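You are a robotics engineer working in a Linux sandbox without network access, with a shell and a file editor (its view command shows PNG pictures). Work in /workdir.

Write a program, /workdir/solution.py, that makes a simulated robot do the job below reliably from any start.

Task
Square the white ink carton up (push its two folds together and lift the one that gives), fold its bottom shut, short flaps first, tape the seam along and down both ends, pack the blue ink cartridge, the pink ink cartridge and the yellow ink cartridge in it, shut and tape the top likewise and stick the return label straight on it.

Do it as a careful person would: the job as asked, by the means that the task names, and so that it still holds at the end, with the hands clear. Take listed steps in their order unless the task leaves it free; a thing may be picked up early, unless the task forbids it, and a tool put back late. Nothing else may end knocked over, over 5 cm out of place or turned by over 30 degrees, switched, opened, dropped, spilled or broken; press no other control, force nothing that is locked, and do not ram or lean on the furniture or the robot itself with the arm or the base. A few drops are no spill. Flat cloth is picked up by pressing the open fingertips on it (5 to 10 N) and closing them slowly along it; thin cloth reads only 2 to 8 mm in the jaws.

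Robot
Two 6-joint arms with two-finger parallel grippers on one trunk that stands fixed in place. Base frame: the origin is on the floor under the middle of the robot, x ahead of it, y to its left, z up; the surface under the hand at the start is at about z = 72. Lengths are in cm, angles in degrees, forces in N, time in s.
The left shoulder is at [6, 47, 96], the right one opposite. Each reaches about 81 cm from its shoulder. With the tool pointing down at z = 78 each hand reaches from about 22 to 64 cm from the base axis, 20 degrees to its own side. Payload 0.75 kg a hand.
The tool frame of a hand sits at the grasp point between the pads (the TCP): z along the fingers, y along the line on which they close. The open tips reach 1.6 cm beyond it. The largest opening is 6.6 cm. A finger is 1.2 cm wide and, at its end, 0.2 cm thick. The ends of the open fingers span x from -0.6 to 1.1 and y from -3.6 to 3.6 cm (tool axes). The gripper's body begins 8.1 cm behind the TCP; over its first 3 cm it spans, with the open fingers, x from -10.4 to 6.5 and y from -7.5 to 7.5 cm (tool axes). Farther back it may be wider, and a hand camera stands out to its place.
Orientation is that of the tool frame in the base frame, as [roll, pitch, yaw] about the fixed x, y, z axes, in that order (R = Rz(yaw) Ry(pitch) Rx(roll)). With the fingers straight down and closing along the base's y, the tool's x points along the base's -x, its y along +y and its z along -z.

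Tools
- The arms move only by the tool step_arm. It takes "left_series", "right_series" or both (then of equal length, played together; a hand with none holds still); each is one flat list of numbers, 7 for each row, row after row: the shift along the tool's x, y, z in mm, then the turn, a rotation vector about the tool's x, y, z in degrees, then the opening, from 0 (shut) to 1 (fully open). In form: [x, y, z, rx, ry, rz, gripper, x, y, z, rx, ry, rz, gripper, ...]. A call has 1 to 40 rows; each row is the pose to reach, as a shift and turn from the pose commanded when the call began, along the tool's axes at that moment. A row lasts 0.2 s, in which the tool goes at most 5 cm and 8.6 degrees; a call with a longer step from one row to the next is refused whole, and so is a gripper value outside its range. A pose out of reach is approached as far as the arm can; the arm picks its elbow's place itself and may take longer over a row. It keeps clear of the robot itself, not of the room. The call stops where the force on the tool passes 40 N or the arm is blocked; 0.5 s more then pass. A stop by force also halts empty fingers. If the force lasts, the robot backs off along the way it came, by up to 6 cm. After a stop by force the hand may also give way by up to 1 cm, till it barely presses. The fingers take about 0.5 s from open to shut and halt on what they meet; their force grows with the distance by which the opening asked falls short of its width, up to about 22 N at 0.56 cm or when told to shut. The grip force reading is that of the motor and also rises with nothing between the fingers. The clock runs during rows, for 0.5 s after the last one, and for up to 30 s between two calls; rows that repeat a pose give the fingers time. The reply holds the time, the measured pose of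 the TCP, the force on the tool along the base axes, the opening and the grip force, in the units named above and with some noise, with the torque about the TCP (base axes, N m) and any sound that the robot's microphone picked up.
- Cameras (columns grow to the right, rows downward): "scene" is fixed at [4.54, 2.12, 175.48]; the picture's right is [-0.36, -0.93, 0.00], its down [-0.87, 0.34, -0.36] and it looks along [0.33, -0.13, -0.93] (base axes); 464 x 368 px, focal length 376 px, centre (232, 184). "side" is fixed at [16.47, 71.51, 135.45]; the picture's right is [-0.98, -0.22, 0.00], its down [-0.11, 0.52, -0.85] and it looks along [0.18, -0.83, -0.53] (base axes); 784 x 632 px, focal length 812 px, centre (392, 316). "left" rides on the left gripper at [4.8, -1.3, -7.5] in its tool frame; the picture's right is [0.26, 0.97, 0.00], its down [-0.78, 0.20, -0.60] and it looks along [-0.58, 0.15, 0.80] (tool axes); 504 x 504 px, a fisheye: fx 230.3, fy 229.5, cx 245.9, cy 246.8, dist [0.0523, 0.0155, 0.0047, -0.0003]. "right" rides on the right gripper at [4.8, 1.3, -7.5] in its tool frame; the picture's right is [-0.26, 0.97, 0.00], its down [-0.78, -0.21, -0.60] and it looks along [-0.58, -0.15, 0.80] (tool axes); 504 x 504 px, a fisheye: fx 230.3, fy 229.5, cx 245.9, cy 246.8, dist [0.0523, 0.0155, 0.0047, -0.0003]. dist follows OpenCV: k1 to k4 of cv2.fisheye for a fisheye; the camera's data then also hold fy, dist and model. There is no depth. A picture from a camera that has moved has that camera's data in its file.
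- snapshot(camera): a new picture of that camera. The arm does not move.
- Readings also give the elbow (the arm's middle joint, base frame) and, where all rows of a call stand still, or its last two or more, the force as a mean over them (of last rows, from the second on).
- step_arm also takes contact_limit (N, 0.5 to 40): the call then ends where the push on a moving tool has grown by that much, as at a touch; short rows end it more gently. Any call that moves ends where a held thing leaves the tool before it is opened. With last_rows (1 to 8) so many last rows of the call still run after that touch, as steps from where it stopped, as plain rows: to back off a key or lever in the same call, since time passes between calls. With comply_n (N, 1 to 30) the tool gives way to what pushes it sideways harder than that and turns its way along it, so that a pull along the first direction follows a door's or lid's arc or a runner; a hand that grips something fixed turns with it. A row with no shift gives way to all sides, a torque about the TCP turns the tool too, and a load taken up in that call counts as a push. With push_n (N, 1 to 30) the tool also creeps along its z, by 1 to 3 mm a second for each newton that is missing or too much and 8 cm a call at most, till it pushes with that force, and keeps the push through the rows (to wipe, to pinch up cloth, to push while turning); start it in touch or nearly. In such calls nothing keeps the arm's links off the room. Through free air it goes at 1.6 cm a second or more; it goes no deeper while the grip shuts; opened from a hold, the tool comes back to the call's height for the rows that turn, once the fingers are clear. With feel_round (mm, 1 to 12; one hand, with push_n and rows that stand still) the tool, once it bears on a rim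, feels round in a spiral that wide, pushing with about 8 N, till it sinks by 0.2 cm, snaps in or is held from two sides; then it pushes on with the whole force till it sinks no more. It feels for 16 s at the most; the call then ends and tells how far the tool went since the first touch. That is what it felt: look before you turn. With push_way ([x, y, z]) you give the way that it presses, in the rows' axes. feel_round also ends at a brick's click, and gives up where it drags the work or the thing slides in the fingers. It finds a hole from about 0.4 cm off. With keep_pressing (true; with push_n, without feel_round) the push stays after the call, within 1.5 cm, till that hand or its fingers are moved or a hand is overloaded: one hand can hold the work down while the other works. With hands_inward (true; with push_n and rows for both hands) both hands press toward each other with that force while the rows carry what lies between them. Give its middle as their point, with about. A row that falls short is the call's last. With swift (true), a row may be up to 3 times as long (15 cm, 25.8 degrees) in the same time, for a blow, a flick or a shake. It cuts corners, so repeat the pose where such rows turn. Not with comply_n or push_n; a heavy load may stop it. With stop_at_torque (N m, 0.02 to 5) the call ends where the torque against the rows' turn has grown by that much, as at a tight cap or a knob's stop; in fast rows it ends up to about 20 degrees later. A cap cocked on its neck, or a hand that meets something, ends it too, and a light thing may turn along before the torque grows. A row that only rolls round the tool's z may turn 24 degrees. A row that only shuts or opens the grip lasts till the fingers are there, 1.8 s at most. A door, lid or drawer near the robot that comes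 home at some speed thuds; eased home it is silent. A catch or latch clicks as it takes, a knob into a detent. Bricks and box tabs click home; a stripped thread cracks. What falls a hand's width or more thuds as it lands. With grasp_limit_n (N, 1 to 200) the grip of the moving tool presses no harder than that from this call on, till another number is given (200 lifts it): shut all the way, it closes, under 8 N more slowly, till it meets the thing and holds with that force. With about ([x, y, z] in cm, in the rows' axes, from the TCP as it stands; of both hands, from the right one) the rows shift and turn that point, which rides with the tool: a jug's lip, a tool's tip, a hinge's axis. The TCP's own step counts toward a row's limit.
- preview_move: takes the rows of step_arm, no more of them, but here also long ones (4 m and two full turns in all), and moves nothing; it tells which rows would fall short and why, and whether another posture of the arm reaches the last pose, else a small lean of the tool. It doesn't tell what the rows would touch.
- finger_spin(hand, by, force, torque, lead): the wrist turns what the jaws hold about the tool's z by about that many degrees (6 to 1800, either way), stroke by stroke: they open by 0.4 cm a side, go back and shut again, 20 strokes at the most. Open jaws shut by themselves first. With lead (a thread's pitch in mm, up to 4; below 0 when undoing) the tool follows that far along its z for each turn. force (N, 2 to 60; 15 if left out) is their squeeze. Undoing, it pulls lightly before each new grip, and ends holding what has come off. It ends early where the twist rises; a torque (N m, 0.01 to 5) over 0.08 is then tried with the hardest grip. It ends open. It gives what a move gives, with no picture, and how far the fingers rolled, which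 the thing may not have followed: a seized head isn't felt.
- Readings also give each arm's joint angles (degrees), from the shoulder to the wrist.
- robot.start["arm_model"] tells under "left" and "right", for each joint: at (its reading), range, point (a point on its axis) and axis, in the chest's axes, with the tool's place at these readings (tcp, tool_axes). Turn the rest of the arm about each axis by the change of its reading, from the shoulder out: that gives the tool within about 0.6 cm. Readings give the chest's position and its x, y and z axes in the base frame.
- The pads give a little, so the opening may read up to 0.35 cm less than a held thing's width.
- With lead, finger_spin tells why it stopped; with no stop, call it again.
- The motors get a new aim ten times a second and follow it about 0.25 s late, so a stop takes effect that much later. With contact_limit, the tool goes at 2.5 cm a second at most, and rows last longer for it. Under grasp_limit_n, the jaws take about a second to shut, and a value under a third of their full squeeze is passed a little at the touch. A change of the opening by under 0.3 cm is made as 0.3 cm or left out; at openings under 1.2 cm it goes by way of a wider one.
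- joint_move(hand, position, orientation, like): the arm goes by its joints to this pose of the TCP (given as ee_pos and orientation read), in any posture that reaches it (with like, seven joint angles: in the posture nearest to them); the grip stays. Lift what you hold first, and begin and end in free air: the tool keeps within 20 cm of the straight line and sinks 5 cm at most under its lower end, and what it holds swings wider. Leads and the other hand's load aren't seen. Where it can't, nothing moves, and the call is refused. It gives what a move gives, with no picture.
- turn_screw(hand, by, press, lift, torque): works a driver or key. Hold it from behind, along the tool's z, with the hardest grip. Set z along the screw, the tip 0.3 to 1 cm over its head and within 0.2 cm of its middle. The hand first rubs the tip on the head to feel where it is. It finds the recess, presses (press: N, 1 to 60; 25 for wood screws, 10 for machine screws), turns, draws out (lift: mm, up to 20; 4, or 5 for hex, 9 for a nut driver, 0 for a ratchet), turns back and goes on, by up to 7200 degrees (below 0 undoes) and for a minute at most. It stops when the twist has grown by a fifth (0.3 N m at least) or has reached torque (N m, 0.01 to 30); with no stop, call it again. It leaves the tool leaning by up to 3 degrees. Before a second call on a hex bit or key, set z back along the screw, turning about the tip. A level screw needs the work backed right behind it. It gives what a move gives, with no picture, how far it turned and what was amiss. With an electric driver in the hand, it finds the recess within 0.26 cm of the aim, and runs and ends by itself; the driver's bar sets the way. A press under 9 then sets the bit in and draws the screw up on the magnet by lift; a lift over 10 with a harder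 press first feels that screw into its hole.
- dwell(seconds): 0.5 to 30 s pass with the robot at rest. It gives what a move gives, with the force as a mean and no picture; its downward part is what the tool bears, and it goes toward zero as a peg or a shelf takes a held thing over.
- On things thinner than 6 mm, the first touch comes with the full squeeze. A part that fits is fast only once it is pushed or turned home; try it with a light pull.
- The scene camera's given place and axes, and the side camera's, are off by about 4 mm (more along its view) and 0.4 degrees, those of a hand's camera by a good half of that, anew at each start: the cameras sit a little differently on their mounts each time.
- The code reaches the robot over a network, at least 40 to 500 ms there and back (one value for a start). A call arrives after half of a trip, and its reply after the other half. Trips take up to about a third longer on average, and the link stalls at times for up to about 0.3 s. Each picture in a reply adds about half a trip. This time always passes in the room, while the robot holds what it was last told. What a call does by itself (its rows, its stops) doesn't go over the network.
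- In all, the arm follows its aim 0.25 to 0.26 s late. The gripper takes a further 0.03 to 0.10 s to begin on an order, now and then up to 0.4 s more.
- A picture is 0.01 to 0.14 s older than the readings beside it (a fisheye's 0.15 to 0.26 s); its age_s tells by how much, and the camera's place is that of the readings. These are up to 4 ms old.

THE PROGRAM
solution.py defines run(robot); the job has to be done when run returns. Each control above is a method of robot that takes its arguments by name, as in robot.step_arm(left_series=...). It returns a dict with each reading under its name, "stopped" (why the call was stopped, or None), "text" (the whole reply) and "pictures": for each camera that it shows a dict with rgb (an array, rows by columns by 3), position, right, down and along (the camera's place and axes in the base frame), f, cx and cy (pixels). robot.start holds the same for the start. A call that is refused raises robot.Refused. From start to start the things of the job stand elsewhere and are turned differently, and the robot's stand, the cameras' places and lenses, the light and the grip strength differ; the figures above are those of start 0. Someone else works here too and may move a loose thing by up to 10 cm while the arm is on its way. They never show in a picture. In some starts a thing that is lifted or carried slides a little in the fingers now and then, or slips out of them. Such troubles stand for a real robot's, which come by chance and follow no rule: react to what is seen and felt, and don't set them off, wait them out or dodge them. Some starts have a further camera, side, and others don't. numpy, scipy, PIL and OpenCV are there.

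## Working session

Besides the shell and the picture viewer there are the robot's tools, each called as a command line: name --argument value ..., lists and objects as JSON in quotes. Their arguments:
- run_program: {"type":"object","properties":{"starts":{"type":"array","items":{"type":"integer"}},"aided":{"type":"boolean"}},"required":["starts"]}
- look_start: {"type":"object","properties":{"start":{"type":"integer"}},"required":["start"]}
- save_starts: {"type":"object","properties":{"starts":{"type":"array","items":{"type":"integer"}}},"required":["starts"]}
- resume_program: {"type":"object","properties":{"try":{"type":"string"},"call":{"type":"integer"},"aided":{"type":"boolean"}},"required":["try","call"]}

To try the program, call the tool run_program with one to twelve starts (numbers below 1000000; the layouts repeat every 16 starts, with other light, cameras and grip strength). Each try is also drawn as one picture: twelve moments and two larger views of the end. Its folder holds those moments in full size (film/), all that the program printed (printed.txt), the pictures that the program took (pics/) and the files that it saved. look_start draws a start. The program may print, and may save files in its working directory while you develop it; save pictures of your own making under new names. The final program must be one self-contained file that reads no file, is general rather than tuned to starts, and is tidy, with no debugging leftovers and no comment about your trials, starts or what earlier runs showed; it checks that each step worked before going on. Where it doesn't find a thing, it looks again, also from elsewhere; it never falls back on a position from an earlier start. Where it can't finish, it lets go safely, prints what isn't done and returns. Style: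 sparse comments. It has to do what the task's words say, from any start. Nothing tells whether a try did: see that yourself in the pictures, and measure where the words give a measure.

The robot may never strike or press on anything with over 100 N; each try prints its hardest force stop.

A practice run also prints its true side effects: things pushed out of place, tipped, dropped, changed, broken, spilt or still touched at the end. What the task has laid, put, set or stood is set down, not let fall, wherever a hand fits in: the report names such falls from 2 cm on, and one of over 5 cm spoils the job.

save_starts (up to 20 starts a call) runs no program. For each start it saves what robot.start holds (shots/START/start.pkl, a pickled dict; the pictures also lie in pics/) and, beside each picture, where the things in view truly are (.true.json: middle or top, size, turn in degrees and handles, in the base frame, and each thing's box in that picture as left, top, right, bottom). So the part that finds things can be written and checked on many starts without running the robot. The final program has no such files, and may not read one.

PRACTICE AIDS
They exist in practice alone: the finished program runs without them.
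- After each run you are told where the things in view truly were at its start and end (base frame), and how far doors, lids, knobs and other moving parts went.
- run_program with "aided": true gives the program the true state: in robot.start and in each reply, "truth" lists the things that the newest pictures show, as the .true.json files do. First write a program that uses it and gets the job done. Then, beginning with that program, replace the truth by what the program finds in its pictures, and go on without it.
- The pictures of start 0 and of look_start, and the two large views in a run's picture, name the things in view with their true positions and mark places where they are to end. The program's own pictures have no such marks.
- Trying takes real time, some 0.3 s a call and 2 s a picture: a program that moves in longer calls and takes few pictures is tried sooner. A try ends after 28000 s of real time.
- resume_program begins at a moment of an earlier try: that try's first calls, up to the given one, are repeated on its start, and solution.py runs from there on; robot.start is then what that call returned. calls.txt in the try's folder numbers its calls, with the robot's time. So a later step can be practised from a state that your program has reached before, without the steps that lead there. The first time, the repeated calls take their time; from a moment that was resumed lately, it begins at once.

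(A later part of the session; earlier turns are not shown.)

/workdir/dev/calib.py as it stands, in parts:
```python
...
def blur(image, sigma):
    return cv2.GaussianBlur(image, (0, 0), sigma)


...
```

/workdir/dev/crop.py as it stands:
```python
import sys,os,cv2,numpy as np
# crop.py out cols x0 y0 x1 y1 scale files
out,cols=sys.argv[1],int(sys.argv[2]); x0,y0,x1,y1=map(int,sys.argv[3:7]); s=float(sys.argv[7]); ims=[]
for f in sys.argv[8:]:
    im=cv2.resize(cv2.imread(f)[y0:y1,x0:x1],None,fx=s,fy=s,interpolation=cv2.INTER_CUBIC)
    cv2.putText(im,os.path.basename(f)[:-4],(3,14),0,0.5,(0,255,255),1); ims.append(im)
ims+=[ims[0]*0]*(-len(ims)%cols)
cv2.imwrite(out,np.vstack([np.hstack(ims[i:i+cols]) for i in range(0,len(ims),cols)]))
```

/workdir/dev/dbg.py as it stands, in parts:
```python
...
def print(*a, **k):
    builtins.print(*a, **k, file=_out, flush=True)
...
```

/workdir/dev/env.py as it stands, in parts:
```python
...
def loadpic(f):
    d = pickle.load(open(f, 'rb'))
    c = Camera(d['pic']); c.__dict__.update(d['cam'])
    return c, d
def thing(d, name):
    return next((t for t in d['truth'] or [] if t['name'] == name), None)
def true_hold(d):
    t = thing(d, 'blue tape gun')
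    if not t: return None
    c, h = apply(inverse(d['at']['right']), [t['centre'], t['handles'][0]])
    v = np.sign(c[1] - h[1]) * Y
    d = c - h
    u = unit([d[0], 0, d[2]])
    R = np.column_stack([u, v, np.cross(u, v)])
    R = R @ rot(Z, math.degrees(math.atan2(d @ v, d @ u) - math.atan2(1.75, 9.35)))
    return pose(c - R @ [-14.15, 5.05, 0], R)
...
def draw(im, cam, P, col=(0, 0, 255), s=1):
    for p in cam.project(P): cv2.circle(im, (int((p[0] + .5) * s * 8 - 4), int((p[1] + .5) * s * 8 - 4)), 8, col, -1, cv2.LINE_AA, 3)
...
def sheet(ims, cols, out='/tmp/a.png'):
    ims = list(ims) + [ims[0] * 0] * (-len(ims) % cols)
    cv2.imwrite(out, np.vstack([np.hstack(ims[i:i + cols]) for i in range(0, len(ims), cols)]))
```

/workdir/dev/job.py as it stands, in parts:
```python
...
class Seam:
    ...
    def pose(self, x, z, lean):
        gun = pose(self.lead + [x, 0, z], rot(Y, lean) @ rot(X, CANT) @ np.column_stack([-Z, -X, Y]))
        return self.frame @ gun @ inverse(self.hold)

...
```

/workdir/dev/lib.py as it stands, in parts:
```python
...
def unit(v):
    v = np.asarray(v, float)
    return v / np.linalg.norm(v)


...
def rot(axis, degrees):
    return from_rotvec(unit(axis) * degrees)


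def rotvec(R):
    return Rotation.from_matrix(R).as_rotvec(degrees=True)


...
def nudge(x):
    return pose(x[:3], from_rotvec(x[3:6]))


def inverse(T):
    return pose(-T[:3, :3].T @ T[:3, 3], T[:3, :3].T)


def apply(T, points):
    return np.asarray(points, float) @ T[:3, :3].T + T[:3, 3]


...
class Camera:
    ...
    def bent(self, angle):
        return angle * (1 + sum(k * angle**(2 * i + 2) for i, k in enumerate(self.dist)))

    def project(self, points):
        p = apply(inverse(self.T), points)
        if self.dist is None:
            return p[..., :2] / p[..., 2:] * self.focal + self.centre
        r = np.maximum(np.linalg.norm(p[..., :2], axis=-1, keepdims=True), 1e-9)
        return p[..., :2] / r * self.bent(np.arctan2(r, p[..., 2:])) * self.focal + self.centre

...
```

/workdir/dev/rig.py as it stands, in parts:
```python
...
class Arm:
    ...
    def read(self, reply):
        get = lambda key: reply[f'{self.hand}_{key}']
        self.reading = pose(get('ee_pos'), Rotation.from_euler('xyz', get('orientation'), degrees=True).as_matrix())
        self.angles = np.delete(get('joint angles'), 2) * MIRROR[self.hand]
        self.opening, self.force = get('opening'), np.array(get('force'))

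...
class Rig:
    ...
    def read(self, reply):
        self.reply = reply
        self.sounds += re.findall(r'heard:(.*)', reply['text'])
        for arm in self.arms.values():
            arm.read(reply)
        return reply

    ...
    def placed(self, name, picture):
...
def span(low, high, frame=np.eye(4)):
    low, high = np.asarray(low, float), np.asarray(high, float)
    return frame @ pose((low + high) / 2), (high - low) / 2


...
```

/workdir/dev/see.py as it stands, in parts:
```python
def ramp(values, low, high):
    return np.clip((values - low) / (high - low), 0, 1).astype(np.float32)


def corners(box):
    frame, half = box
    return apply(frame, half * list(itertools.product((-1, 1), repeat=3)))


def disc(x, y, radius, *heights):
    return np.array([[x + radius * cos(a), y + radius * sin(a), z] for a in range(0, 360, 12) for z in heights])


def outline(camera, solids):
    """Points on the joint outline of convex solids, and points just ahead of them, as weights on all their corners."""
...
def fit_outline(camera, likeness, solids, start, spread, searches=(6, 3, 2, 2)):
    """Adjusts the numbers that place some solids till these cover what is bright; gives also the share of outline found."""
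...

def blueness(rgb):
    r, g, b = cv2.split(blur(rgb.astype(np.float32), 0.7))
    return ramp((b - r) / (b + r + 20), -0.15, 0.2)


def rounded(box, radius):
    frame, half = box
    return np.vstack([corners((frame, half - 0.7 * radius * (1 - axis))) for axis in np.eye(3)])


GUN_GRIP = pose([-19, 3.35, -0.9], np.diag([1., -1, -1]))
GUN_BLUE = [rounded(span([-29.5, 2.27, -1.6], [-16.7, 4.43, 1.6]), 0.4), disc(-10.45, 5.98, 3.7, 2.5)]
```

View /tmp/a.png

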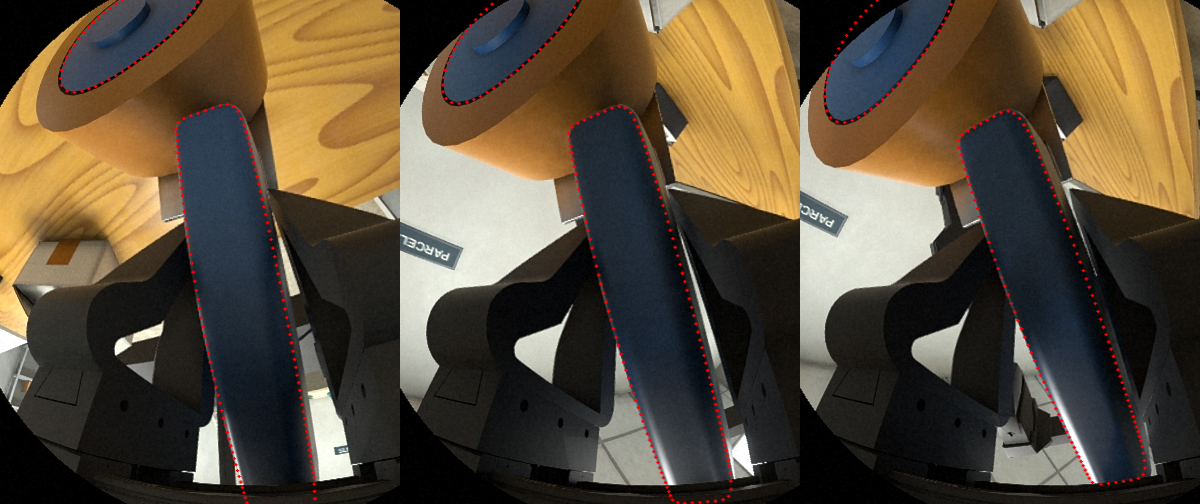

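```bash
cd /workdir; python3 - <<'E'
s = open('dev/see.py').read()
i = s.index('def rounded')
s = s[:i] + '''def rounded(box, radius):
    frame, half = box
    return np.vstack([corners((frame, half - radius * (1 - unit(way)))) for way in itertools.product((0, 1), repeat=3) if any(way)])


GUN_GRIP = pose([-19, 3.25, -0.9], np.diag([1., -1, -1]))
GUN_BLUE = [rounded(span([-29.4, 2.16, -0.4], [-16.33, 4.26, 1.47]), 0.36), disc(-10.53, 5.98, 3.64, 2.52)]


def held_gun(camera, tool, guess):
    """The gun's frame, which lies in its roller, in the tool's."""
    hold = lambda x: guess @ GUN_GRIP @ nudge(x) @ inverse(GUN_GRIP)
    likeness, solids = blueness(camera.rgb), lambda x: [apply(tool @ hold(x), part) for part in GUN_BLUE]
    best = (None, 0)
    for droop in (0, -7, 7, -14, 14):
        x, share = fit_outline(camera, likeness, solids, [0, 0, 0, 0, droop, 0], [0.7, 0.3, 0.7, 2, 10, 3], (30, 15, 8, 4, 3, 2))
        best = max(best, (hold(x), share), key=lambda found: found[1])
        if share > 0.45:
            break
    return best
'''
open('dev/see.py', 'w').write(s)
E
cat > /tmp/g.py <<'E'
exec(open('/workdir/dev/env.py').read())
fs = sorted(glob.glob('runs/06[0134]_start11/fish*_right.pkl'))
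E = []
for n, f in enumerate(fs):
    c, d = loadpic(f); H = true_hold(d)
    if H is None: continue
    t0 = time.time()
    F, s = held_gun(c, d['at']['right'], pose(R=rot(Y, -44)) @ inverse(GUN_GRIP))
    e = apply(inverse(H), F[:3, 3]); E.append([*e, s])
    if n % 6 == 0 or s < .4 or np.abs(e - [.3, .4, 0]).max() > .5: print(f[5:8], f[-13:-10], (F @ GUN_GRIP)[:3, 3], rotvec((F @ GUN_GRIP)[:3, :3]), '%.2f' % s, 'err', e, '%.1fs' % (time.time() - t0))
print(np.mean(E, 0), np.std(E, 0), len(E))
E
python3 /tmp/g.py
```

```text
060 456 [ 1.07 -0.3   0.37] [ -1.72 -45.08  -0.97] 0.44 err [ 0.19  0.02 -0.12] 0.5s
060 466 [ 1.12 -0.05  1.01] [ -4.95 -40.76   1.3 ] 0.26 err [ 0.14 -0.62  1.55] 0.6s
060 478 [ 1.2  -0.13  1.05] [ -4.23 -41.07  -3.81] 0.29 err [ 0.24 -0.58  1.55] 0.6s
060 484 [ 1.32 -0.27  0.51] [ -6.71 -37.2    1.89] 0.34 err [0.22 0.28 0.59] 0.6s
060 491 [ 0.81 -0.17 -0.75] [  8.47 -46.27  -6.02] 0.20 err [-1.75  3.73 -7.93] 0.6s
060 495 [ 0.2  -0.16 -1.24] [  9.34 -44.74  -8.75] 0.13 err [ -3.8    3.69 -10.79] 0.6s
061 467 [ 1.11  0.05 -0.15] [ -2.14 -48.08  -1.64] 0.27 err [-0.21  0.44 -0.3 ] 0.6s
061 470 [ 1.06 -0.07  1.  ] [ -5.13 -40.74   1.25] 0.25 err [ 0.18 -0.68  1.51] 0.6s
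061 473 [ 1.06 -0.09  0.98] [ -5.13 -40.71   1.32] 0.25 err [ 0.18 -0.74  1.49] 0.6s
061 476 [ 1.09 -0.06  1.03] [ -4.74 -40.74  -0.35] 0.26 err [ 0.16 -0.6   1.62] 0.6s
061 479 [ 1.22  0.2  -0.55] [  1.25 -51.26  -6.92] 0.28 err [-0.38  1.26 -0.86] 0.6s
061 482 [ 1.25  0.21 -0.38] [ -0.44 -49.8   -8.6 ] 0.31 err [-0.29  0.67 -0.45] 0.6s
061 485 [ 1.26  0.19 -0.49] [ -0.32 -50.39  -8.25] 0.31 err [-0.38  0.92 -0.54] 0.6s
061 488 [1.91 0.03 0.57] [ -2.89 -53.21  -9.68] 0.29 err [ 0.81  1.13 -1.7 ] 0.6s
061 491 [ 1.25  0.15 -0.5 ] [  0.31 -50.7   -8.17] 0.28 err [-0.36  1.09 -0.7 ] 0.6s
061 494 [ 1.2  -0.16  1.01] [ -4.36 -40.83  -3.46] 0.28 err [ 0.26 -0.53  1.58] 0.6s
061 497 [ 1.17 -0.12  1.04] [ -4.33 -40.79  -3.38] 0.28 err [ 0.31 -0.37  1.55] 0.6s
061 500 [ 1.18 -0.12  0.97] [ -4.63 -40.42  -2.55] 0.28 err [ 0.23 -0.43  1.51] 0.7s
061 503 [ 1.1  -0.15  0.74] [ -4.31 -39.16  -1.46] 0.30 err [0.28 0.18 1.14] 0.6s
061 506 [ 1.13 -0.2   0.74] [ -3.9  -39.22  -1.6 ] 0.31 err [0.38 0.4  0.89] 0.6s
061 512 [ 1.12 -0.19  0.73] [ -4.05 -39.02  -1.34] 0.31 err [0.34 0.18 0.97] 0.6s
061 515 [ 1.07 -0.21  0.68] [ -3.65 -38.82  -2.72] 0.37 err [0.38 0.32 0.79] 0.6s
061 518 [ 1.09 -0.18  0.37] [ -1.85 -40.81  -4.17] 0.44 err [0.32 0.51 0.36] 0.6s
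061 524 [ 1.09 -0.23  0.36] [ -1.67 -40.84  -1.82] 0.40 err [ 0.28  0.25 -0.09] 0.5s
061 533 [ 1.06 -0.27  0.56] [ -1.99 -38.26  -0.55] 0.38 err [0.43 0.48 0.34] 0.6s
061 536 [ 1.06 -0.26  0.47] [ -1.74 -37.55  -0.77] 0.38 err [0.35 0.27 0.23] 0.5s
061 539 [ 1.   -0.27  0.46] [ -1.15 -36.98  -1.45] 0.37 err [0.41 0.35 0.1 ] 0.5s
061 542 [ 1.03 -0.23  0.4 ] [ -0.91 -36.63  -1.66] 0.37 err [0.37 0.4  0.1 ] 0.5s
061 545 [ 0.89 -0.38 -0.08] [  8.51 -44.22  -8.85] 0.27 err [ 0.16  1.63 -3.61] 0.6s
061 548 [ 0.92 -0.25  0.12] [  0.87 -34.66  -8.16] 0.39 err [ 0.34  0.48 -0.21] 0.6s
061 551 [ 0.92 -0.25  0.12] [  0.86 -34.63  -8.27] 0.38 err [ 0.34  0.49 -0.19] 0.6s
061 556 [ 1.35 -0.24  0.33] [ -0.81 -39.   -11.9 ] 0.26 err [ 0.87  1.48 -2.14] 0.6s
063 538 [ 1.   -0.21  0.27] [ -1.48 -39.11  -5.34] 0.42 err [0.31 0.34 0.16] 0.6s
063 550 [ 0.93 -0.33 -0.45] [  2.64 -41.33 -17.69] 0.20 err [ 0.07  1.87 -2.5 ] 0.6s
063 553 [ 0.68 -1.02  0.46] [  7.35 -38.54 -19.28] 0.24 err [ 0.47  2.44 -4.07] 0.6s
064 523 [ 1.05 -0.2   0.34] [ -1.38 -40.8   -4.7 ] 0.43 err [0.35 0.42 0.02] 0.5s
064 538 [ 1.13 -0.22  0.4 ] [ -2.13 -40.5    1.69] 0.39 err [ 0.31  0.52 -0.2 ] 0.5s
064 541 [ 1.14 -0.25  0.41] [ -2.26 -40.71   2.25] 0.39 err [ 0.23  0.33 -0.13] 0.6s
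064 544 [ 1.15 -0.27  0.4 ] [ -2.34 -40.6    2.69] 0.38 err [ 0.28  0.32 -0.08] 0.5s
064 547 [ 1.17 -0.27  0.43] [ -2.46 -40.74   2.81] 0.37 err [ 0.33  0.43 -0.06] 0.5s
064 552 [ 1.15 -0.23  0.41] [ -2.55 -41.07   2.78] 0.37 err [0.29 0.41 0.01] 0.5s
064 555 [ 1.19 -0.19  0.51] [ -2.76 -40.83   2.9 ] 0.40 err [ 0.35  0.38 -0.03] 0.5s
[ 0.16  0.52 -0.29  0.35] [0.62 0.82 2.01 0.08] 60
```

```bash
cd /workdir; cat > /tmp/g.py <<'E'
exec(open('/workdir/dev/env.py').read())
fs = sorted(glob.glob('runs/06[0134]_start11/fish*_right.pkl'))
D = [loadpic(f) for f in fs]; D = [(c, d['at']['right'], true_hold(d)) for c, d in D if true_hold(d) is not None]
D = [x for x in D if x[2][2, 3] > 9][::2]
def unorange(rgb):
    r, g, b = cv2.split(blur(rgb.astype(np.float32), 0.7))
    return ramp((b - r) / (b + r + 10), -0.45, -0.15)
def test(name, like, parts, spread, searches, start=(1.1, -.25, .4, -2, -42, 0)):
    E = []; t0 = time.time()
    for c, tool, H in D:
        hold = lambda x: pose(x[:3], rot(Y, x[4]) @ rot(Z, x[5]) @ rot(X, x[3])) @ inverse(GUN_GRIP)
        x, s = fit_outline(c, like(c.rgb), lambda x: [apply(tool @ hold(x), p) for p in parts], start, spread, searches)
        E.append([*apply(inverse(H), hold(x)[:3, 3]), s, *x[:4]])
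    E = np.array(E); m = np.median(E, 0)
    print(name, 'median', m, 'p80', np.percentile(np.abs(E - m), 80, 0), 'max', np.abs(E - m).max(0)[:3], '%.2f' % ((time.time() - t0) / len(D)))
H = lambda w0, u0=-29.4: rounded(span([u0, 2.16, w0], [-16.33, 4.26, 1.47]), 0.36)
Dk = lambda r: disc(-10.53, 5.98, r, 2.52)
S = (40, 30, 20, 12, 8, 5, 3, 3, 2)
for sp in ([.3, .15, .3, 1, 10, 3], [.7, .3, .7, 2, 10, 3]):
    test('a', blueness, [H(-.4), Dk(3.64)], sp, S)
    test('thin', blueness, [H(.7), Dk(3.64)], sp, S)
    test('uo', unorange, [H(-.4), Dk(3.8)], sp, S)
    test('uo thin', unorange, [H(.7), Dk(3.8)], sp, S)
    test('uo full', unorange, [H(-1.47), Dk(3.8)], sp, S)
c = D[3][0]; sheet([cv2.cvtColor((255 * unorange(D[k][0].rgb)).astype(np.uint8), cv2.COLOR_GRAY2BGR) for k in (1, 10, 20)], 3)
E
python3 /tmp/g.py
```

```text
a median [ 0.34  0.4   0.23  0.36  1.09 -0.22  0.51 -3.01] p80 [0.22 0.92 1.36 0.07 0.19 0.07 0.55 2.03] max [2.71 2.49 3.72] 0.18
thin median [ 0.3   0.45 -0.09  0.34  1.08 -0.12  0.25 -2.42] p80 [0.24 0.56 1.26 0.09 0.21 0.13 0.79 2.53] max [2.88 1.66 3.69] 0.19
uo median [ 0.41  0.31  0.29  0.25  1.2  -0.22  0.52 -3.18] p80 [0.5  0.33 0.52 0.07 0.18 0.26 0.85 1.61] max [0.99 2.5  2.65] 0.20
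uo thin median [ 0.4   0.41  0.27  0.25  1.19 -0.15  0.49 -2.97] p80 [0.51 0.88 1.54 0.07 0.18 0.29 1.11 1.68] max [2.24 2.48 3.93] 0.19
uo full median [ 0.39  0.2   0.36  0.26  1.15 -0.2   0.59 -4.01] p80 [0.42 0.43 0.56 0.05 0.15 0.16 0.68 2.25] max [1.6  3.77 1.62] 0.19
a median [ 0.34  0.4   0.24  0.36  1.09 -0.22  0.62 -3.1 ] p80 [0.22 0.92 1.36 0.07 0.19 0.07 0.59 2.06] max [2.71 2.57 3.72] 0.18
thin median [ 0.3   0.43 -0.09  0.34  1.08 -0.12  0.28 -2.5 ] p80 [0.24 0.57 1.28 0.09 0.21 0.13 0.75 2.47] max [2.88 1.58 3.71] 0.18
uo median [ 0.41  0.25  0.31  0.25  1.18 -0.21  0.52 -3.21] p80 [0.5  0.43 0.5  0.06 0.18 0.27 0.85 2.18] max [2.   3.14 2.37] 0.19
uo thin median [ 0.39  0.43  0.22  0.24  1.19 -0.09  0.46 -3.02] p80 [0.53 1.32 1.66 0.07 0.18 0.33 1.08 2.42] max [2.08 2.24 3.36] 0.19
uo full median [ 0.37  0.14  0.55  0.25  1.16 -0.18  0.56 -4.3 ] p80 [0.38 0.49 0.73 0.05 0.15 0.15 0.59 2.59] max [1.59 3.57 1.82] 0.19
```

View /tmp/a.png

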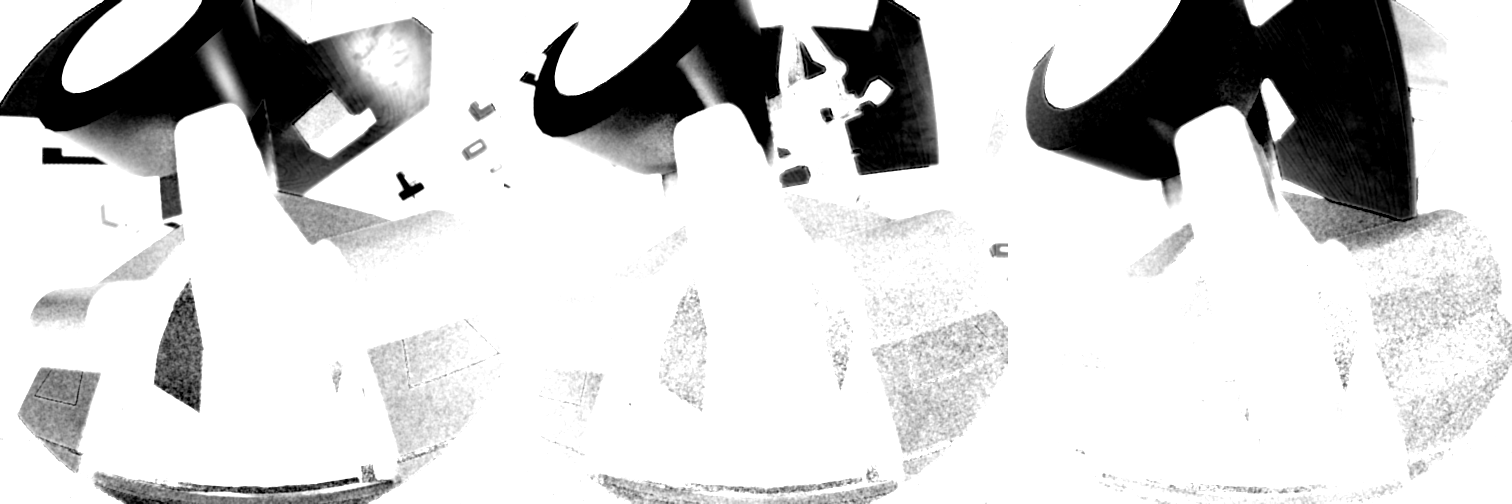

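```bash
cd /workdir; cat > /tmp/g.py <<'E'
exec(open('/workdir/dev/env.py').read())
ims = []
for f in ('runs/061_start11/fish473_right.pkl', 'runs/061_start11/fish506_right.pkl'):
    c, d = loadpic(f); H = true_hold(d); tool = d['at']['right']
    for g in (pose([1.1, -.25, .4], rot(Y, -42)) @ inverse(GUN_GRIP), H):
        hold = lambda x: g @ GUN_GRIP @ nudge(x) @ inverse(GUN_GRIP)
        sol = lambda x: [apply(tool @ hold(x), p) for p in GUN_BLUE]
        x, s = fit_outline(c, blueness(c.rgb), sol, np.zeros(6), [.5, .3, .5, 2, 10, 3], (20, 12, 8, 5, 3, 3, 2))
        print(x, s, apply(inverse(H), hold(x)[:3, 3]), (hold(x) @ GUN_GRIP)[:3, 3], rotvec((hold(x) @ GUN_GRIP)[:3, :3]))
        im = cv2.resize(c.rgb[..., ::-1], None, fx=2, fy=2)
        S = sol(x); draw(im, c, outline(c, S)[0][::2] @ np.vstack(S), s=2); ims.append(im[:420, 40:640])
sheet(ims, 2)
E
python3 /tmp/g.py
```

```text
[-0.37  0.3  -0.4  -2.35 -6.   -0.79] 0.27679077 [-0.17  0.29 -0.24] [ 1.09  0.05 -0.14] [ -1.97 -47.99  -1.63]
[-0.22 -0.16 -0.48 -2.4  -2.56 -0.3 ] 0.2720301 [-0.18  0.28 -0.24] [ 1.09  0.05 -0.15] [ -2.01 -48.03  -1.64]
[ 0.25  0.05  0.23 -4.19  2.79 -0.1 ] 0.31965676 [0.38 0.41 0.9 ] [ 1.13 -0.2   0.74] [ -3.95 -39.19  -1.63]
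[ 0.34 -0.45  0.1  -3.42  1.02 -0.12] 0.34359935 [0.33 0.56 0.43] [ 1.13 -0.19  0.53] [ -3.   -40.93  -1.93]
```

View /tmp/a.png

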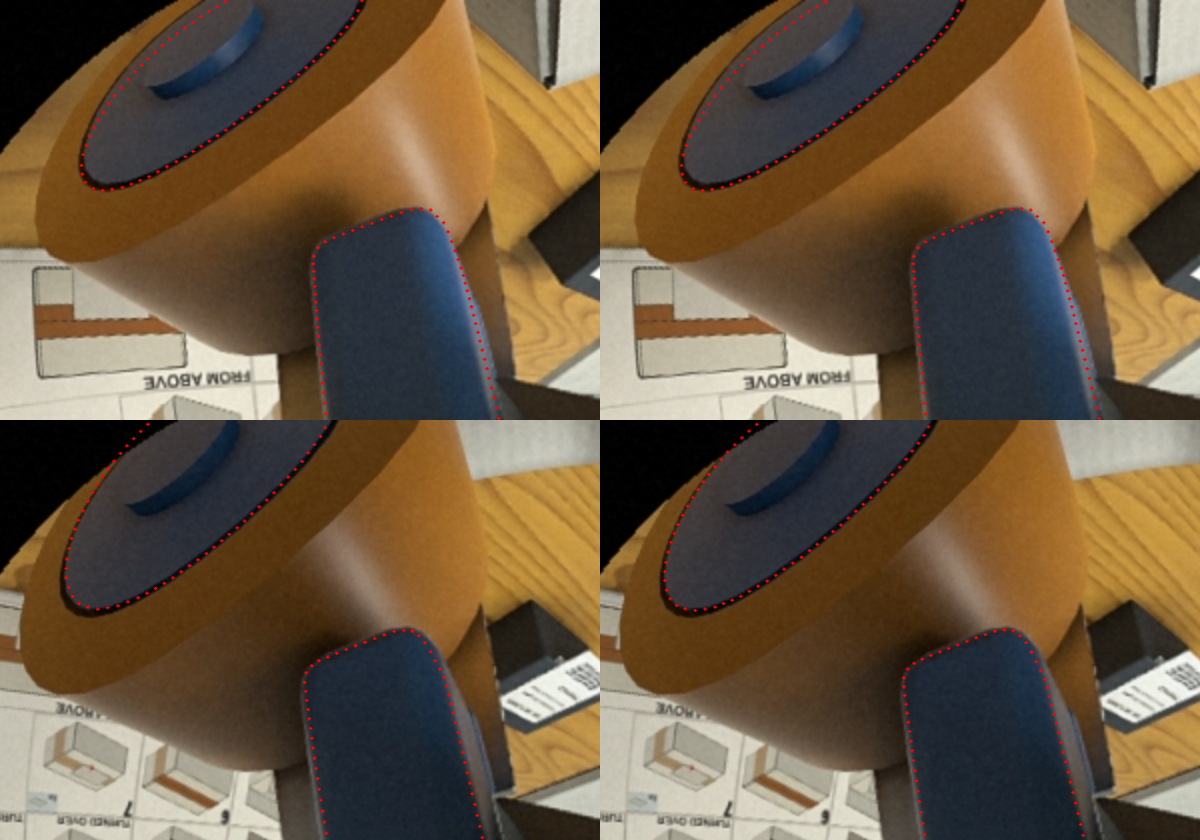

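```bash
cd /workdir; python3 - <<'E'
s = open('dev/see.py').read()
i, j = s.index('def blueness'), s.index('def rounded')
s = s[:i] + '''def coolness(camera):
    """High for blue, zero for grey and low for wood and tape; unknown outside a fisheye's circle."""
    r, g, b = cv2.split(blur(camera.rgb.astype(np.float32), 0.7))
    ratio = (b - r) / (b + r + 15)
    if camera.dist is not None:
        ratio[np.hypot(*(np.indices(r.shape) - camera.centre[::-1, None, None])) > RIMPX] = math.nan
    return ratio


''' + s[j:]
open('dev/see.py', 'w').write(s)
E
cat > /tmp/g.py <<'E'
exec(open('/workdir/dev/env.py').read())
c, d = loadpic('runs/062_start11/v1_right.pkl')
rr = np.hypot(*(np.indices(c.rgb.shape[:2]) - c.centre[::-1, None, None]))
print([(k, int(c.rgb[:250][(rr[:250] > k) & (rr[:250] < k + 2)].mean())) for k in range(270, 300, 3)], c.focal, c.bent(np.radians(65)) * c.focal)
RIMPX = 278
def shape(s): return [rounded(span([-29.4, s[1], s[2]], s[3:6]), s[6]), disc(*s[7:11])]
s0 = np.array([-29.5, 2.2, -1.4, -16.33, 4.3, 1.47, .4, -10.5, 5.98, 3.75, 2.5])
V = []
for k in (0, 1, 2, 3, 4):
    c, d = loadpic('runs/062_start11/v%d_right.pkl' % k); t = thing(d, 'blue tape gun'); G = placed(*t['centre'], t['yaw']) @ pose([14.15, -5.05, 0])
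    V.append([c, G @ pose([-15, 4, 0]), np.zeros(6), np.array([.15] * 3 + [.3] * 3)])
for f in sorted(glob.glob('runs/06[0134]_start11/fish*_right.pkl'))[::3]:
    c, d = loadpic(f); H = true_hold(d)
    if H is not None and H[2, 3] > 9: V.append([c, d['at']['right'] @ H @ pose([-15, 4, 0]), np.array([.2, .3, -.1, -2, 0, 0]), np.array([.4] * 3 + [3, 1, 1])])
def solids(v, x, s): return [apply(v[1] @ nudge(x) @ pose([15, -4, 0]), p) for p in shape(s)]
s = s0.copy()
for search in (20, 12, 8, 5, 3, 3, 2):
    M = []
    for v in V:
        c = v[0]; like = coolness(c)
        here, ahead = outline(c, solids(v, v[2], s))
        P = np.vstack(solids(v, v[2], s))
        pixels = c.project(here @ P); normals = (c.project(ahead @ P) - pixels) @ [[0, -1], [1, 0]]
        normals /= np.linalg.norm(normals, axis=1, keepdims=True)
        steps = np.arange(-search - 1.5, search + 1.6, 0.25)
        across = (pixels[:, None] + steps[:, None] * normals[:, None]).astype(np.float32)
        profiles = cv2.remap(like, across[..., 0], across[..., 1], cv2.INTER_LINEAR, borderValue=math.nan)
        drops = np.nan_to_num(sum(profiles[:, k:k - 12] - profiles[:, 12 - k:len(steps) - k] for k in range(5)) / 5)
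        best = (drops * (1 - 0.25 * (steps[6:-6] / search)**2)).argmax(1)
        w = ramp(drops.max(1), .15, .5); k = w > 0
        M.append((here[k], (pixels + steps[6 + best, None] * normals)[k], normals[k], w[k]))
    def res(p):
        S = shape(p[:11]); out = [(p[:11] - s0) / .3]; S = np.vstack(S)
        for i, (v, m) in enumerate(zip(V, M)):
            x = p[11 + 6 * i:17 + 6 * i]
            out += [m[3] * ((v[0].project(m[0] @ apply(v[1] @ nudge(x) @ pose([15, -4, 0]), S)) - m[1]) * m[2]).sum(1), *[x / v[3] / 3] * 9]
        return np.concatenate(out)
    r = least_squares(res, np.r_[s, np.concatenate([v[2] for v in V])], loss='cauchy', f_scale=search / 4, max_nfev=6)
    s = r.x[:11]
    for i, v in enumerate(V): v[2] = r.x[11 + 6 * i:17 + 6 * i]
print(search, s, np.median(np.abs(r.fun)))
E = np.array([[*v[2][3:], *apply(pose([-15, 4, 0]) @ nudge(v[2]), [15, -4, 0])] for v in V]); print(E[:5].mean(0), E[5:].mean(0), E[5:].std(0))
fs = sorted(glob.glob('runs/06[0134]_start11/fish*_right.pkl'))
D = [loadpic(f) for f in fs]; D = [(c, d['at']['right'], true_hold(d)) for c, d in D if true_hold(d) is not None]
D = [x for x in D if x[2][2, 3] > 9]
def test(name, parts, spread, searches, start=(1.1, -.25, .4, -2, -42, 0)):
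    E = []; t0 = time.time()
    for c, tool, H in D:
        hold = lambda x: pose(x[:3], rot(Y, x[4]) @ rot(Z, x[5]) @ rot(X, x[3])) @ inverse(GUN_GRIP)
        x, s = fit_outline(c, coolness(c), lambda x: [apply(tool @ hold(x), p) for p in parts], start, spread, searches)
        E.append([*apply(inverse(H), hold(x)[:3, 3]), s, *x[:4]])
    E = np.array(E); m = np.median(E, 0)
    print(name, 'median', m, 'p80', np.percentile(np.abs(E - m), 80, 0), 'max', np.abs(E - m).max(0)[:3], '%.2f' % ((time.time() - t0) / len(D)))
    return E
E = test('a', shape(s), [.5, .3, .5, 2, 10, 3], (40, 30, 20, 12, 8, 5, 3, 3, 2)); print(E[:, 2]); print(E[:, 1])
E
time python3 /tmp/g.py
```

```text
[(270, 141), (273, 141), (276, 141), (279, 140), (282, 84), (285, 0), (288, 0), (291, 0), (294, 0), (297, 0)] [230.3 229.5] [287.96 286.96]
2 [-29.5    2.19  -2.25 -16.42   4.37   1.82   0.59 -10.54   5.95   3.67   2.52] 0.08849503944913983
[-0.   -0.09 -0.1  -0.05 -0.15  0.03] [-3.49 -0.71  0.45  0.17  0.33  0.42] [0.93 0.63 0.51 0.14 0.17 0.17]
a median [ 0.26  0.38  0.43  0.15  1.08  0.03  0.23 -3.25] p80 [0.25 0.61 0.34 0.01 0.12 0.11 0.85 1.23] max [1.06 1.43 1.31] 0.17
[0.18 0.18 1.75 0.47 1.11 0.15 1.61 1.74 1.69 0.32 0.25 0.57 0.57 0.55 0.58 0.46 0.41 0.35 1.51 1.24 0.59 0.39 0.61 0.51 0.26 0.3  0.21 0.73 0.6  0.52 0.59 0.13 0.39 0.41 0.45 0.38 0.34 0.46 0.43
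 0.4  0.55 0.5  0.81 0.78 1.4  0.36 0.43 0.49 0.31 0.36 0.14 0.2  0.19 0.21 0.29 0.08 0.08]
[-0.11 -0.12 -0.35  0.99  0.38 -0.11 -0.32 -0.63 -0.52  1.38  1.81  0.73  0.98  1.12  1.16  1.09  1.29  1.51  0.24  0.54  0.37  0.45  0.39  0.33  0.16  0.42  0.42  0.45  0.26  0.29  0.29  0.32  0.29
  0.29  0.44  0.26  0.31  0.26  0.41  0.48  0.26  0.6   0.75  0.4   0.53  0.28  0.48  0.47  0.38  0.35  0.46  0.3   0.27  0.37  0.36  0.32  0.39]
real	0m29.158s
user	0m35.876s
sys	0m0.391s
```

```bash
cd /workdir; sed -i 's/> RIMPX\]/> camera.bent(1.09) * camera.focal[1]]/' dev/see.py; cat > /tmp/g.py <<'E'
exec(open('/workdir/dev/env.py').read())
seen = {}
for f in sorted(glob.glob('runs/0[456]*/*.pkl')):
    if 'ck_' in f: continue
    c, d = loadpic(f); t = thing(d, 'blue tape gun')
    if not t or t['centre'][2] < 80: continue
    H = true_hold(d)
    if np.linalg.norm((H @ GUN_GRIP)[:3, 3]) > 4: continue
    seen.setdefault(f[5:8], []).append([math.degrees(math.atan2(H[2, 0], H[0, 0])), *apply(inverse(H), [[-2.7, 0, -7.4], [.35, 0, .5]]).ravel()])
for k, v in seen.items(): print(k, len(v), np.median(v, 0), np.percentile(v, 90, 0)[[0, 3]], np.percentile(v, 10, 0)[[0, 3]])
E
python3 /tmp/g.py
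```

```text
046 3 [ 37.08 -25.93   2.99   2.93 -18.73   2.94  -1.53] [37.08  2.93] [37.08  2.93]
047 14 [ 37.14 -25.96   3.75   3.06 -18.75   3.6   -1.4 ] [37.53  3.44] [33.41  3.01]
048 9 [ 33.26 -25.62   4.1    3.47 -18.79   3.55  -1.47] [33.6   3.53] [32.74  3.43]
049 8 [ 33.29 -25.72   4.04   3.4  -18.85   3.55  -1.52] [33.74  3.48] [32.88  3.36]
050 3 [ 41.76 -26.07   3.08   2.51 -18.53   3.05  -1.35] [41.76  2.51] [41.76  2.51]
051 23 [ 38.75 -25.78   3.52   2.75 -18.58   3.48  -1.46] [42.12  3.45] [33.19  2.57]
052 21 [ 42.23 -26.2    3.52   2.4  -18.6    3.52  -1.36] [44.73  2.68] [41.04  1.95]
053 11 [ 43.28 -26.12   3.21   2.08 -18.56   3.49  -1.5 ] [46.59  2.38] [41.46  1.8 ]
060 12 [ 14.79 -24.35   3.16   5.19 -19.39   3.43  -1.61] [45.71  5.76] [8.34 1.86]
061 36 [ 41.84 -26.69   3.72   2.22 -19.25   3.46  -1.64] [45.94  3.06] [34.51  1.88]
063 14 [ 38.85 -26.34   4.13   2.56 -19.11   3.42  -1.66] [40.55  3.84] [28.35  2.36]
064 15 [ 41.12 -26.69   3.04   2.21 -19.21   3.44  -1.74] [41.62  2.25] [40.9   2.17]
```

```bash
cd /workdir; ls runs/061_start11/pics/*scene.png | tr '\n' ' ' | sed 's/runs.061_start11.pics.//g' | cut -c1-400; F=($(ls runs/061_start11/pics/*scene.png)); python3 dev/crop.py /tmp/a.png 3 150 60 340 250 2.6 ${F[3]} ${F[7]} ${F[13]} ${F[16]} ${F[19]} ${F[25]}
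```

```text
530_scene.png 531_scene.png 533_scene.png 541_scene.png 544_scene.png 547_scene.png 550_scene.png 553_scene.png 556_scene.png 559_scene.png 562_scene.png 565_scene.png 568_scene.png 571_scene.png 574_scene.png 577_scene.png 580_scene.png 586_scene.png 589_scene.png 592_scene.png 595_scene.png 598_scene.png 601_scene.png 604_scene.png 607_scene.png 610_scene.png 613_scene.png 616_scene.png 619_scen
```

View /tmp/a.png

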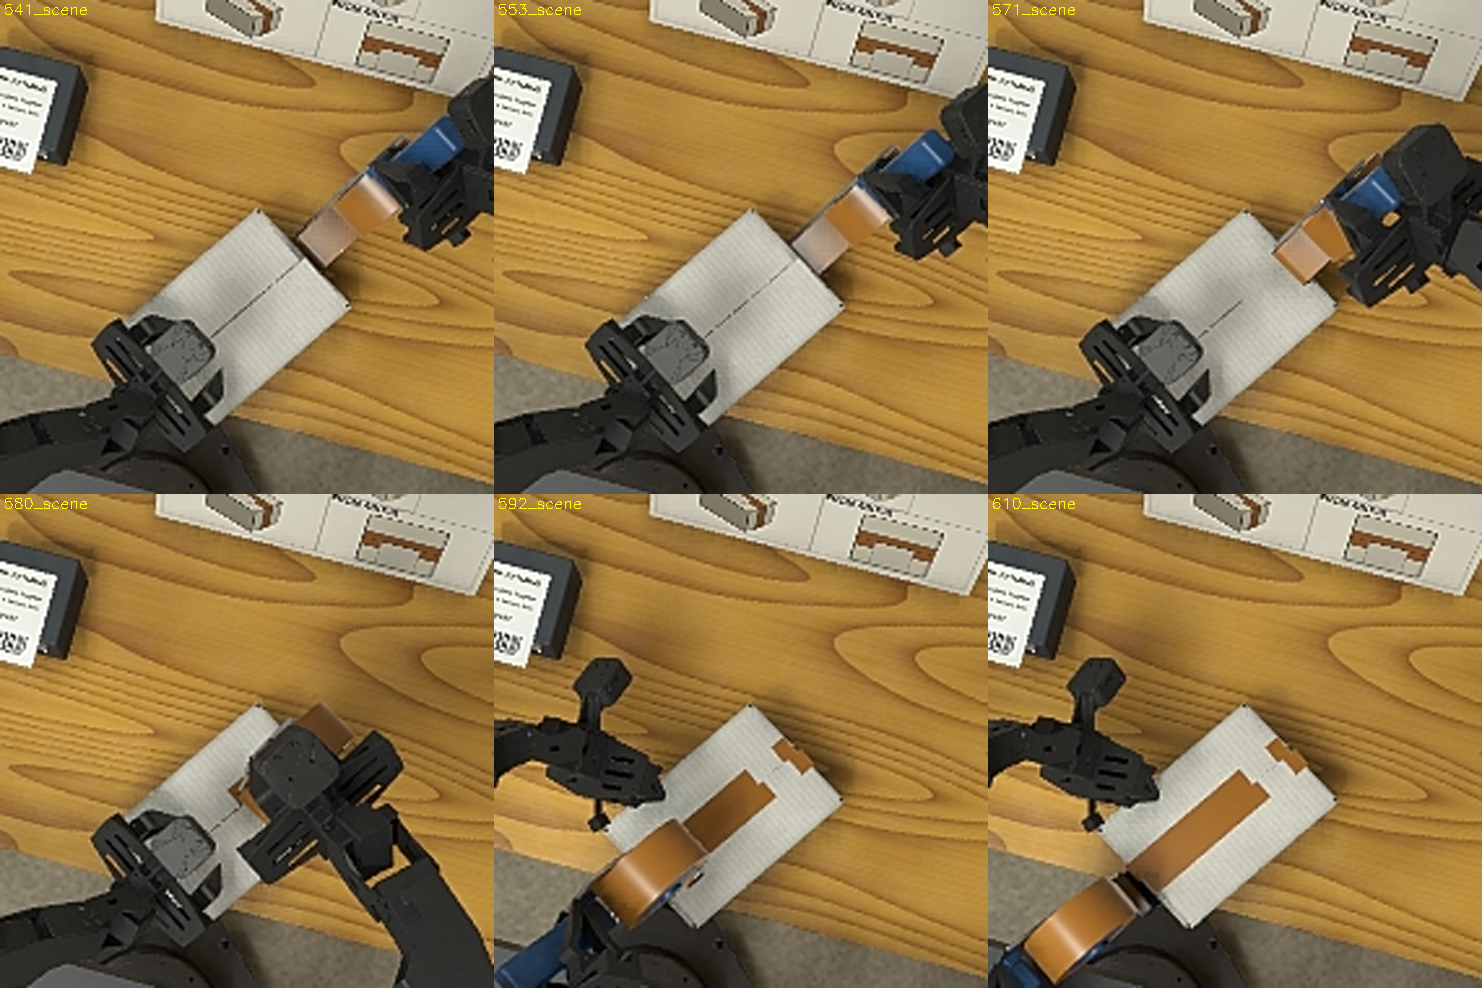

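```bash
cd /workdir; cat > /tmp/g.py <<'E'
exec(open('/workdir/dev/env.py').read())
fs = sorted(glob.glob('runs/06[0134]_start11/fish*_right.pkl'))
D = [loadpic(f) for f in fs]; D = [(c, d['at']['right'], true_hold(d)) for c, d in D if true_hold(d) is not None]
def test(name, parts, w, free, start, spread, searches=(40, 25, 12, 6, 3, 2), track=False, verbose=False):
    E = []; t0 = time.time(); x = start = np.array(start, float)
    for c, tool, H in D:
        def hold(p):
            x = start.copy(); x[free] = p
            return pose([.35, x[1], .5], rot(Y, x[4]) @ rot(Z, x[5]) @ rot(X, x[3] + 180)) @ pose([-x[0], -3.25, -w])
        like = coolness(c)
        p, s = max([fit_outline(c, like, lambda p: [apply(tool @ hold(p), q) for q in parts], (start + [0, 0, 0, 0, k, 0])[free], np.array(spread)[free], searches) for k in (0, 10, 25)], key=lambda r: r[1])
        x = start.copy(); x[free] = p
        E.append([*apply(inverse(H), hold(p)[:3, 3]), s, *x[[0, 1, 3]]])
    E = np.array(E); m = np.median(E, 0)
    print(name, 'median', m, 'p80', np.percentile(np.abs(E - m), 80, 0), 'max', np.abs(E - m).max(0)[:3], '%.2f' % ((time.time() - t0) / len(D)))
    if verbose: print(np.round(E[:, 2], 1)); print(np.round(E[:, 1], 1))
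Hd = rounded(span([-29.4, 2.16, -1.4], [-16.35, 4.3, 1.5]), 0.4); Dk = disc(-10.54, 5.95, 3.67, 2.52)
st, sp = [-19.1, -.2, 0, -2, -44, 0], [.5, .2, 1, 1, 10, 3]
test('5dof', [Hd, Dk], -1.65, [0, 1, 3, 4, 5], st, sp)
test('3dof', [Hd, Dk], -1.65, [0, 4, 5], st, sp, verbose=True)
test('disc', [Dk], -1.65, [0, 4, 5], st, sp, verbose=True)
test('disc2', [Dk], -1.65, [4, 5], st, sp, verbose=True)
E
time python3 /tmp/g.py
```

```text
5dof median [  0.24   0.5   -0.03   0.15 -19.35  -0.01  -3.  ] p80 [0.13 0.26 0.37 0.02 0.15 0.17 1.17] max [0.31 0.5  1.3 ] 0.32
3dof median [  0.25   0.7   -0.35   0.12 -19.34  -0.2   -2.  ] p80 [0.18 0.47 0.37 0.02 0.13 0.   0.  ] max [0.39 2.59 0.84] 0.27
[-0.2 -0.2  0.2 -0.3 -0.4 -0.9 -1.2 -0.3 -0.1  0.   0.   0.   0.  -0.3 -0.2 -0.2 -0.2 -0.3 -0.4 -0.4 -0.4 -0.5 -0.4 -0.6 -0.4 -0.4 -0.5 -0.5 -0.5 -0.2 -0.2 -0.3 -0.1 -0.5 -0.3 -0.3 -0.7 -0.6 -0.8
 -0.7 -0.7 -0.8 -0.7 -0.8 -0.9 -0.8 -0.8 -0.6 -0.6 -0.5 -0.2 -0.4 -0.4 -0.3 -0.2 -0.1 -0.1 -0.2 -0.2 -0.1]
[0.1 0.1 0.1 0.7 1.6 1.1 0.8 0.  0.3 0.1 0.  0.2 0.4 0.6 0.8 0.9 0.8 0.8 0.9 0.9 1.  1.1 0.9 1.  0.9 0.8 0.4 0.6 0.7 0.5 0.2 0.3 0.2 0.4 0.4 0.4 1.  0.8 0.9 0.9 1.  1.1 0.9 1.1 1.6 1.6 3.3 3.2 0.8
 0.9 0.7 0.6 0.6 0.4 0.2 0.2 0.3 0.4 0.3 0.3]
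disc median [  0.2    0.61  -0.3    0.37 -19.34  -0.2   -2.  ] p80 [0.3  0.61 0.52 0.09 0.12 0.   0.  ] max [2.21 1.93 5.93] 0.12
[-0.1 -0.1  0.2 -0.1 -1.8 -1.  -1.6 -0.1  0.   0.1  0.1  0.1  0.2 -0.   0.   0.   0.  -0.1 -0.1 -0.2 -0.4 -0.5 -0.4 -0.7 -0.4 -0.5 -0.4 -0.4 -0.5 -0.1 -0.1 -0.1  0.  -0.6 -0.4 -0.5 -1.8 -0.7 -0.8
 -0.8 -0.8 -0.9 -0.8 -1.  -1.3 -1.9  4.3  5.6 -0.7 -0.5 -0.2 -0.4 -0.3 -0.1  0.1  0.2  0.1  0.2 -0.  -3.1]
[-0.  -0.   0.   0.6  2.5  1.1  1.  -0.1  0.2  0.  -0.   0.2  0.3  0.4  0.6  0.8  0.7  0.7  0.8  0.8  1.   1.1  0.9  1.1  1.   0.8  0.4  0.6  0.6  0.5  0.2  0.1  0.1  0.5  0.5  0.6  1.7  0.8  0.9
  0.9  1.1  1.2  1.   1.3  1.9  2.3 -0.2 -1.3  0.8  0.9  0.7  0.6  0.6  0.2  0.   0.   0.2  0.2  0.2  2.2]
disc2 median [ -0.19   0.13   0.48   0.31 -19.1   -0.2   -2.  ] p80 [0.27 0.51 0.53 0.05 0.   0.   0.  ] max [0.83 2.41 2.59] 0.11
[ 0.3  0.3  0.5  0.8  2.   3.1 -1.2  0.1  0.3  0.3  0.3  0.4  0.5  0.8  1.   1.   0.9  0.9  0.6  0.8  0.6  0.7  0.7  0.3  0.6  0.4  0.5  0.4  0.4  0.6  0.7  0.2  0.5  0.   0.2  0.2 -0.2  0.2 -0.2
 -0.2 -0.  -0.   0.2  0.1 -0.4 -0.2  0.2  0.6  0.2  0.3  0.7  0.6  0.5  0.7  0.9  1.   1.1  1.   1.   1.1]
[-0.3 -0.3 -0.4  0.1  0.2 -0.4 -0.4 -0.3 -0.1 -0.2 -0.2 -0.1 -0.3 -0.   0.1  0.2  0.2  0.1  0.4  0.2  0.4  0.5  0.3  0.5  0.4  0.4 -0.1  0.2  0.1  0.  -0.2 -0.1 -0.2  0.1  0.1  0.2  0.7  0.3  0.6
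  0.6  0.6  0.7  0.5  0.7  1.3  1.1  2.5  2.3  0.4  0.5  0.2  0.1  0.1 -0.2 -0.4 -0.5 -0.4 -0.3 -0.4 -0.5]
real	0m50.150s
user	0m49.682s
sys	0m0.793s
```

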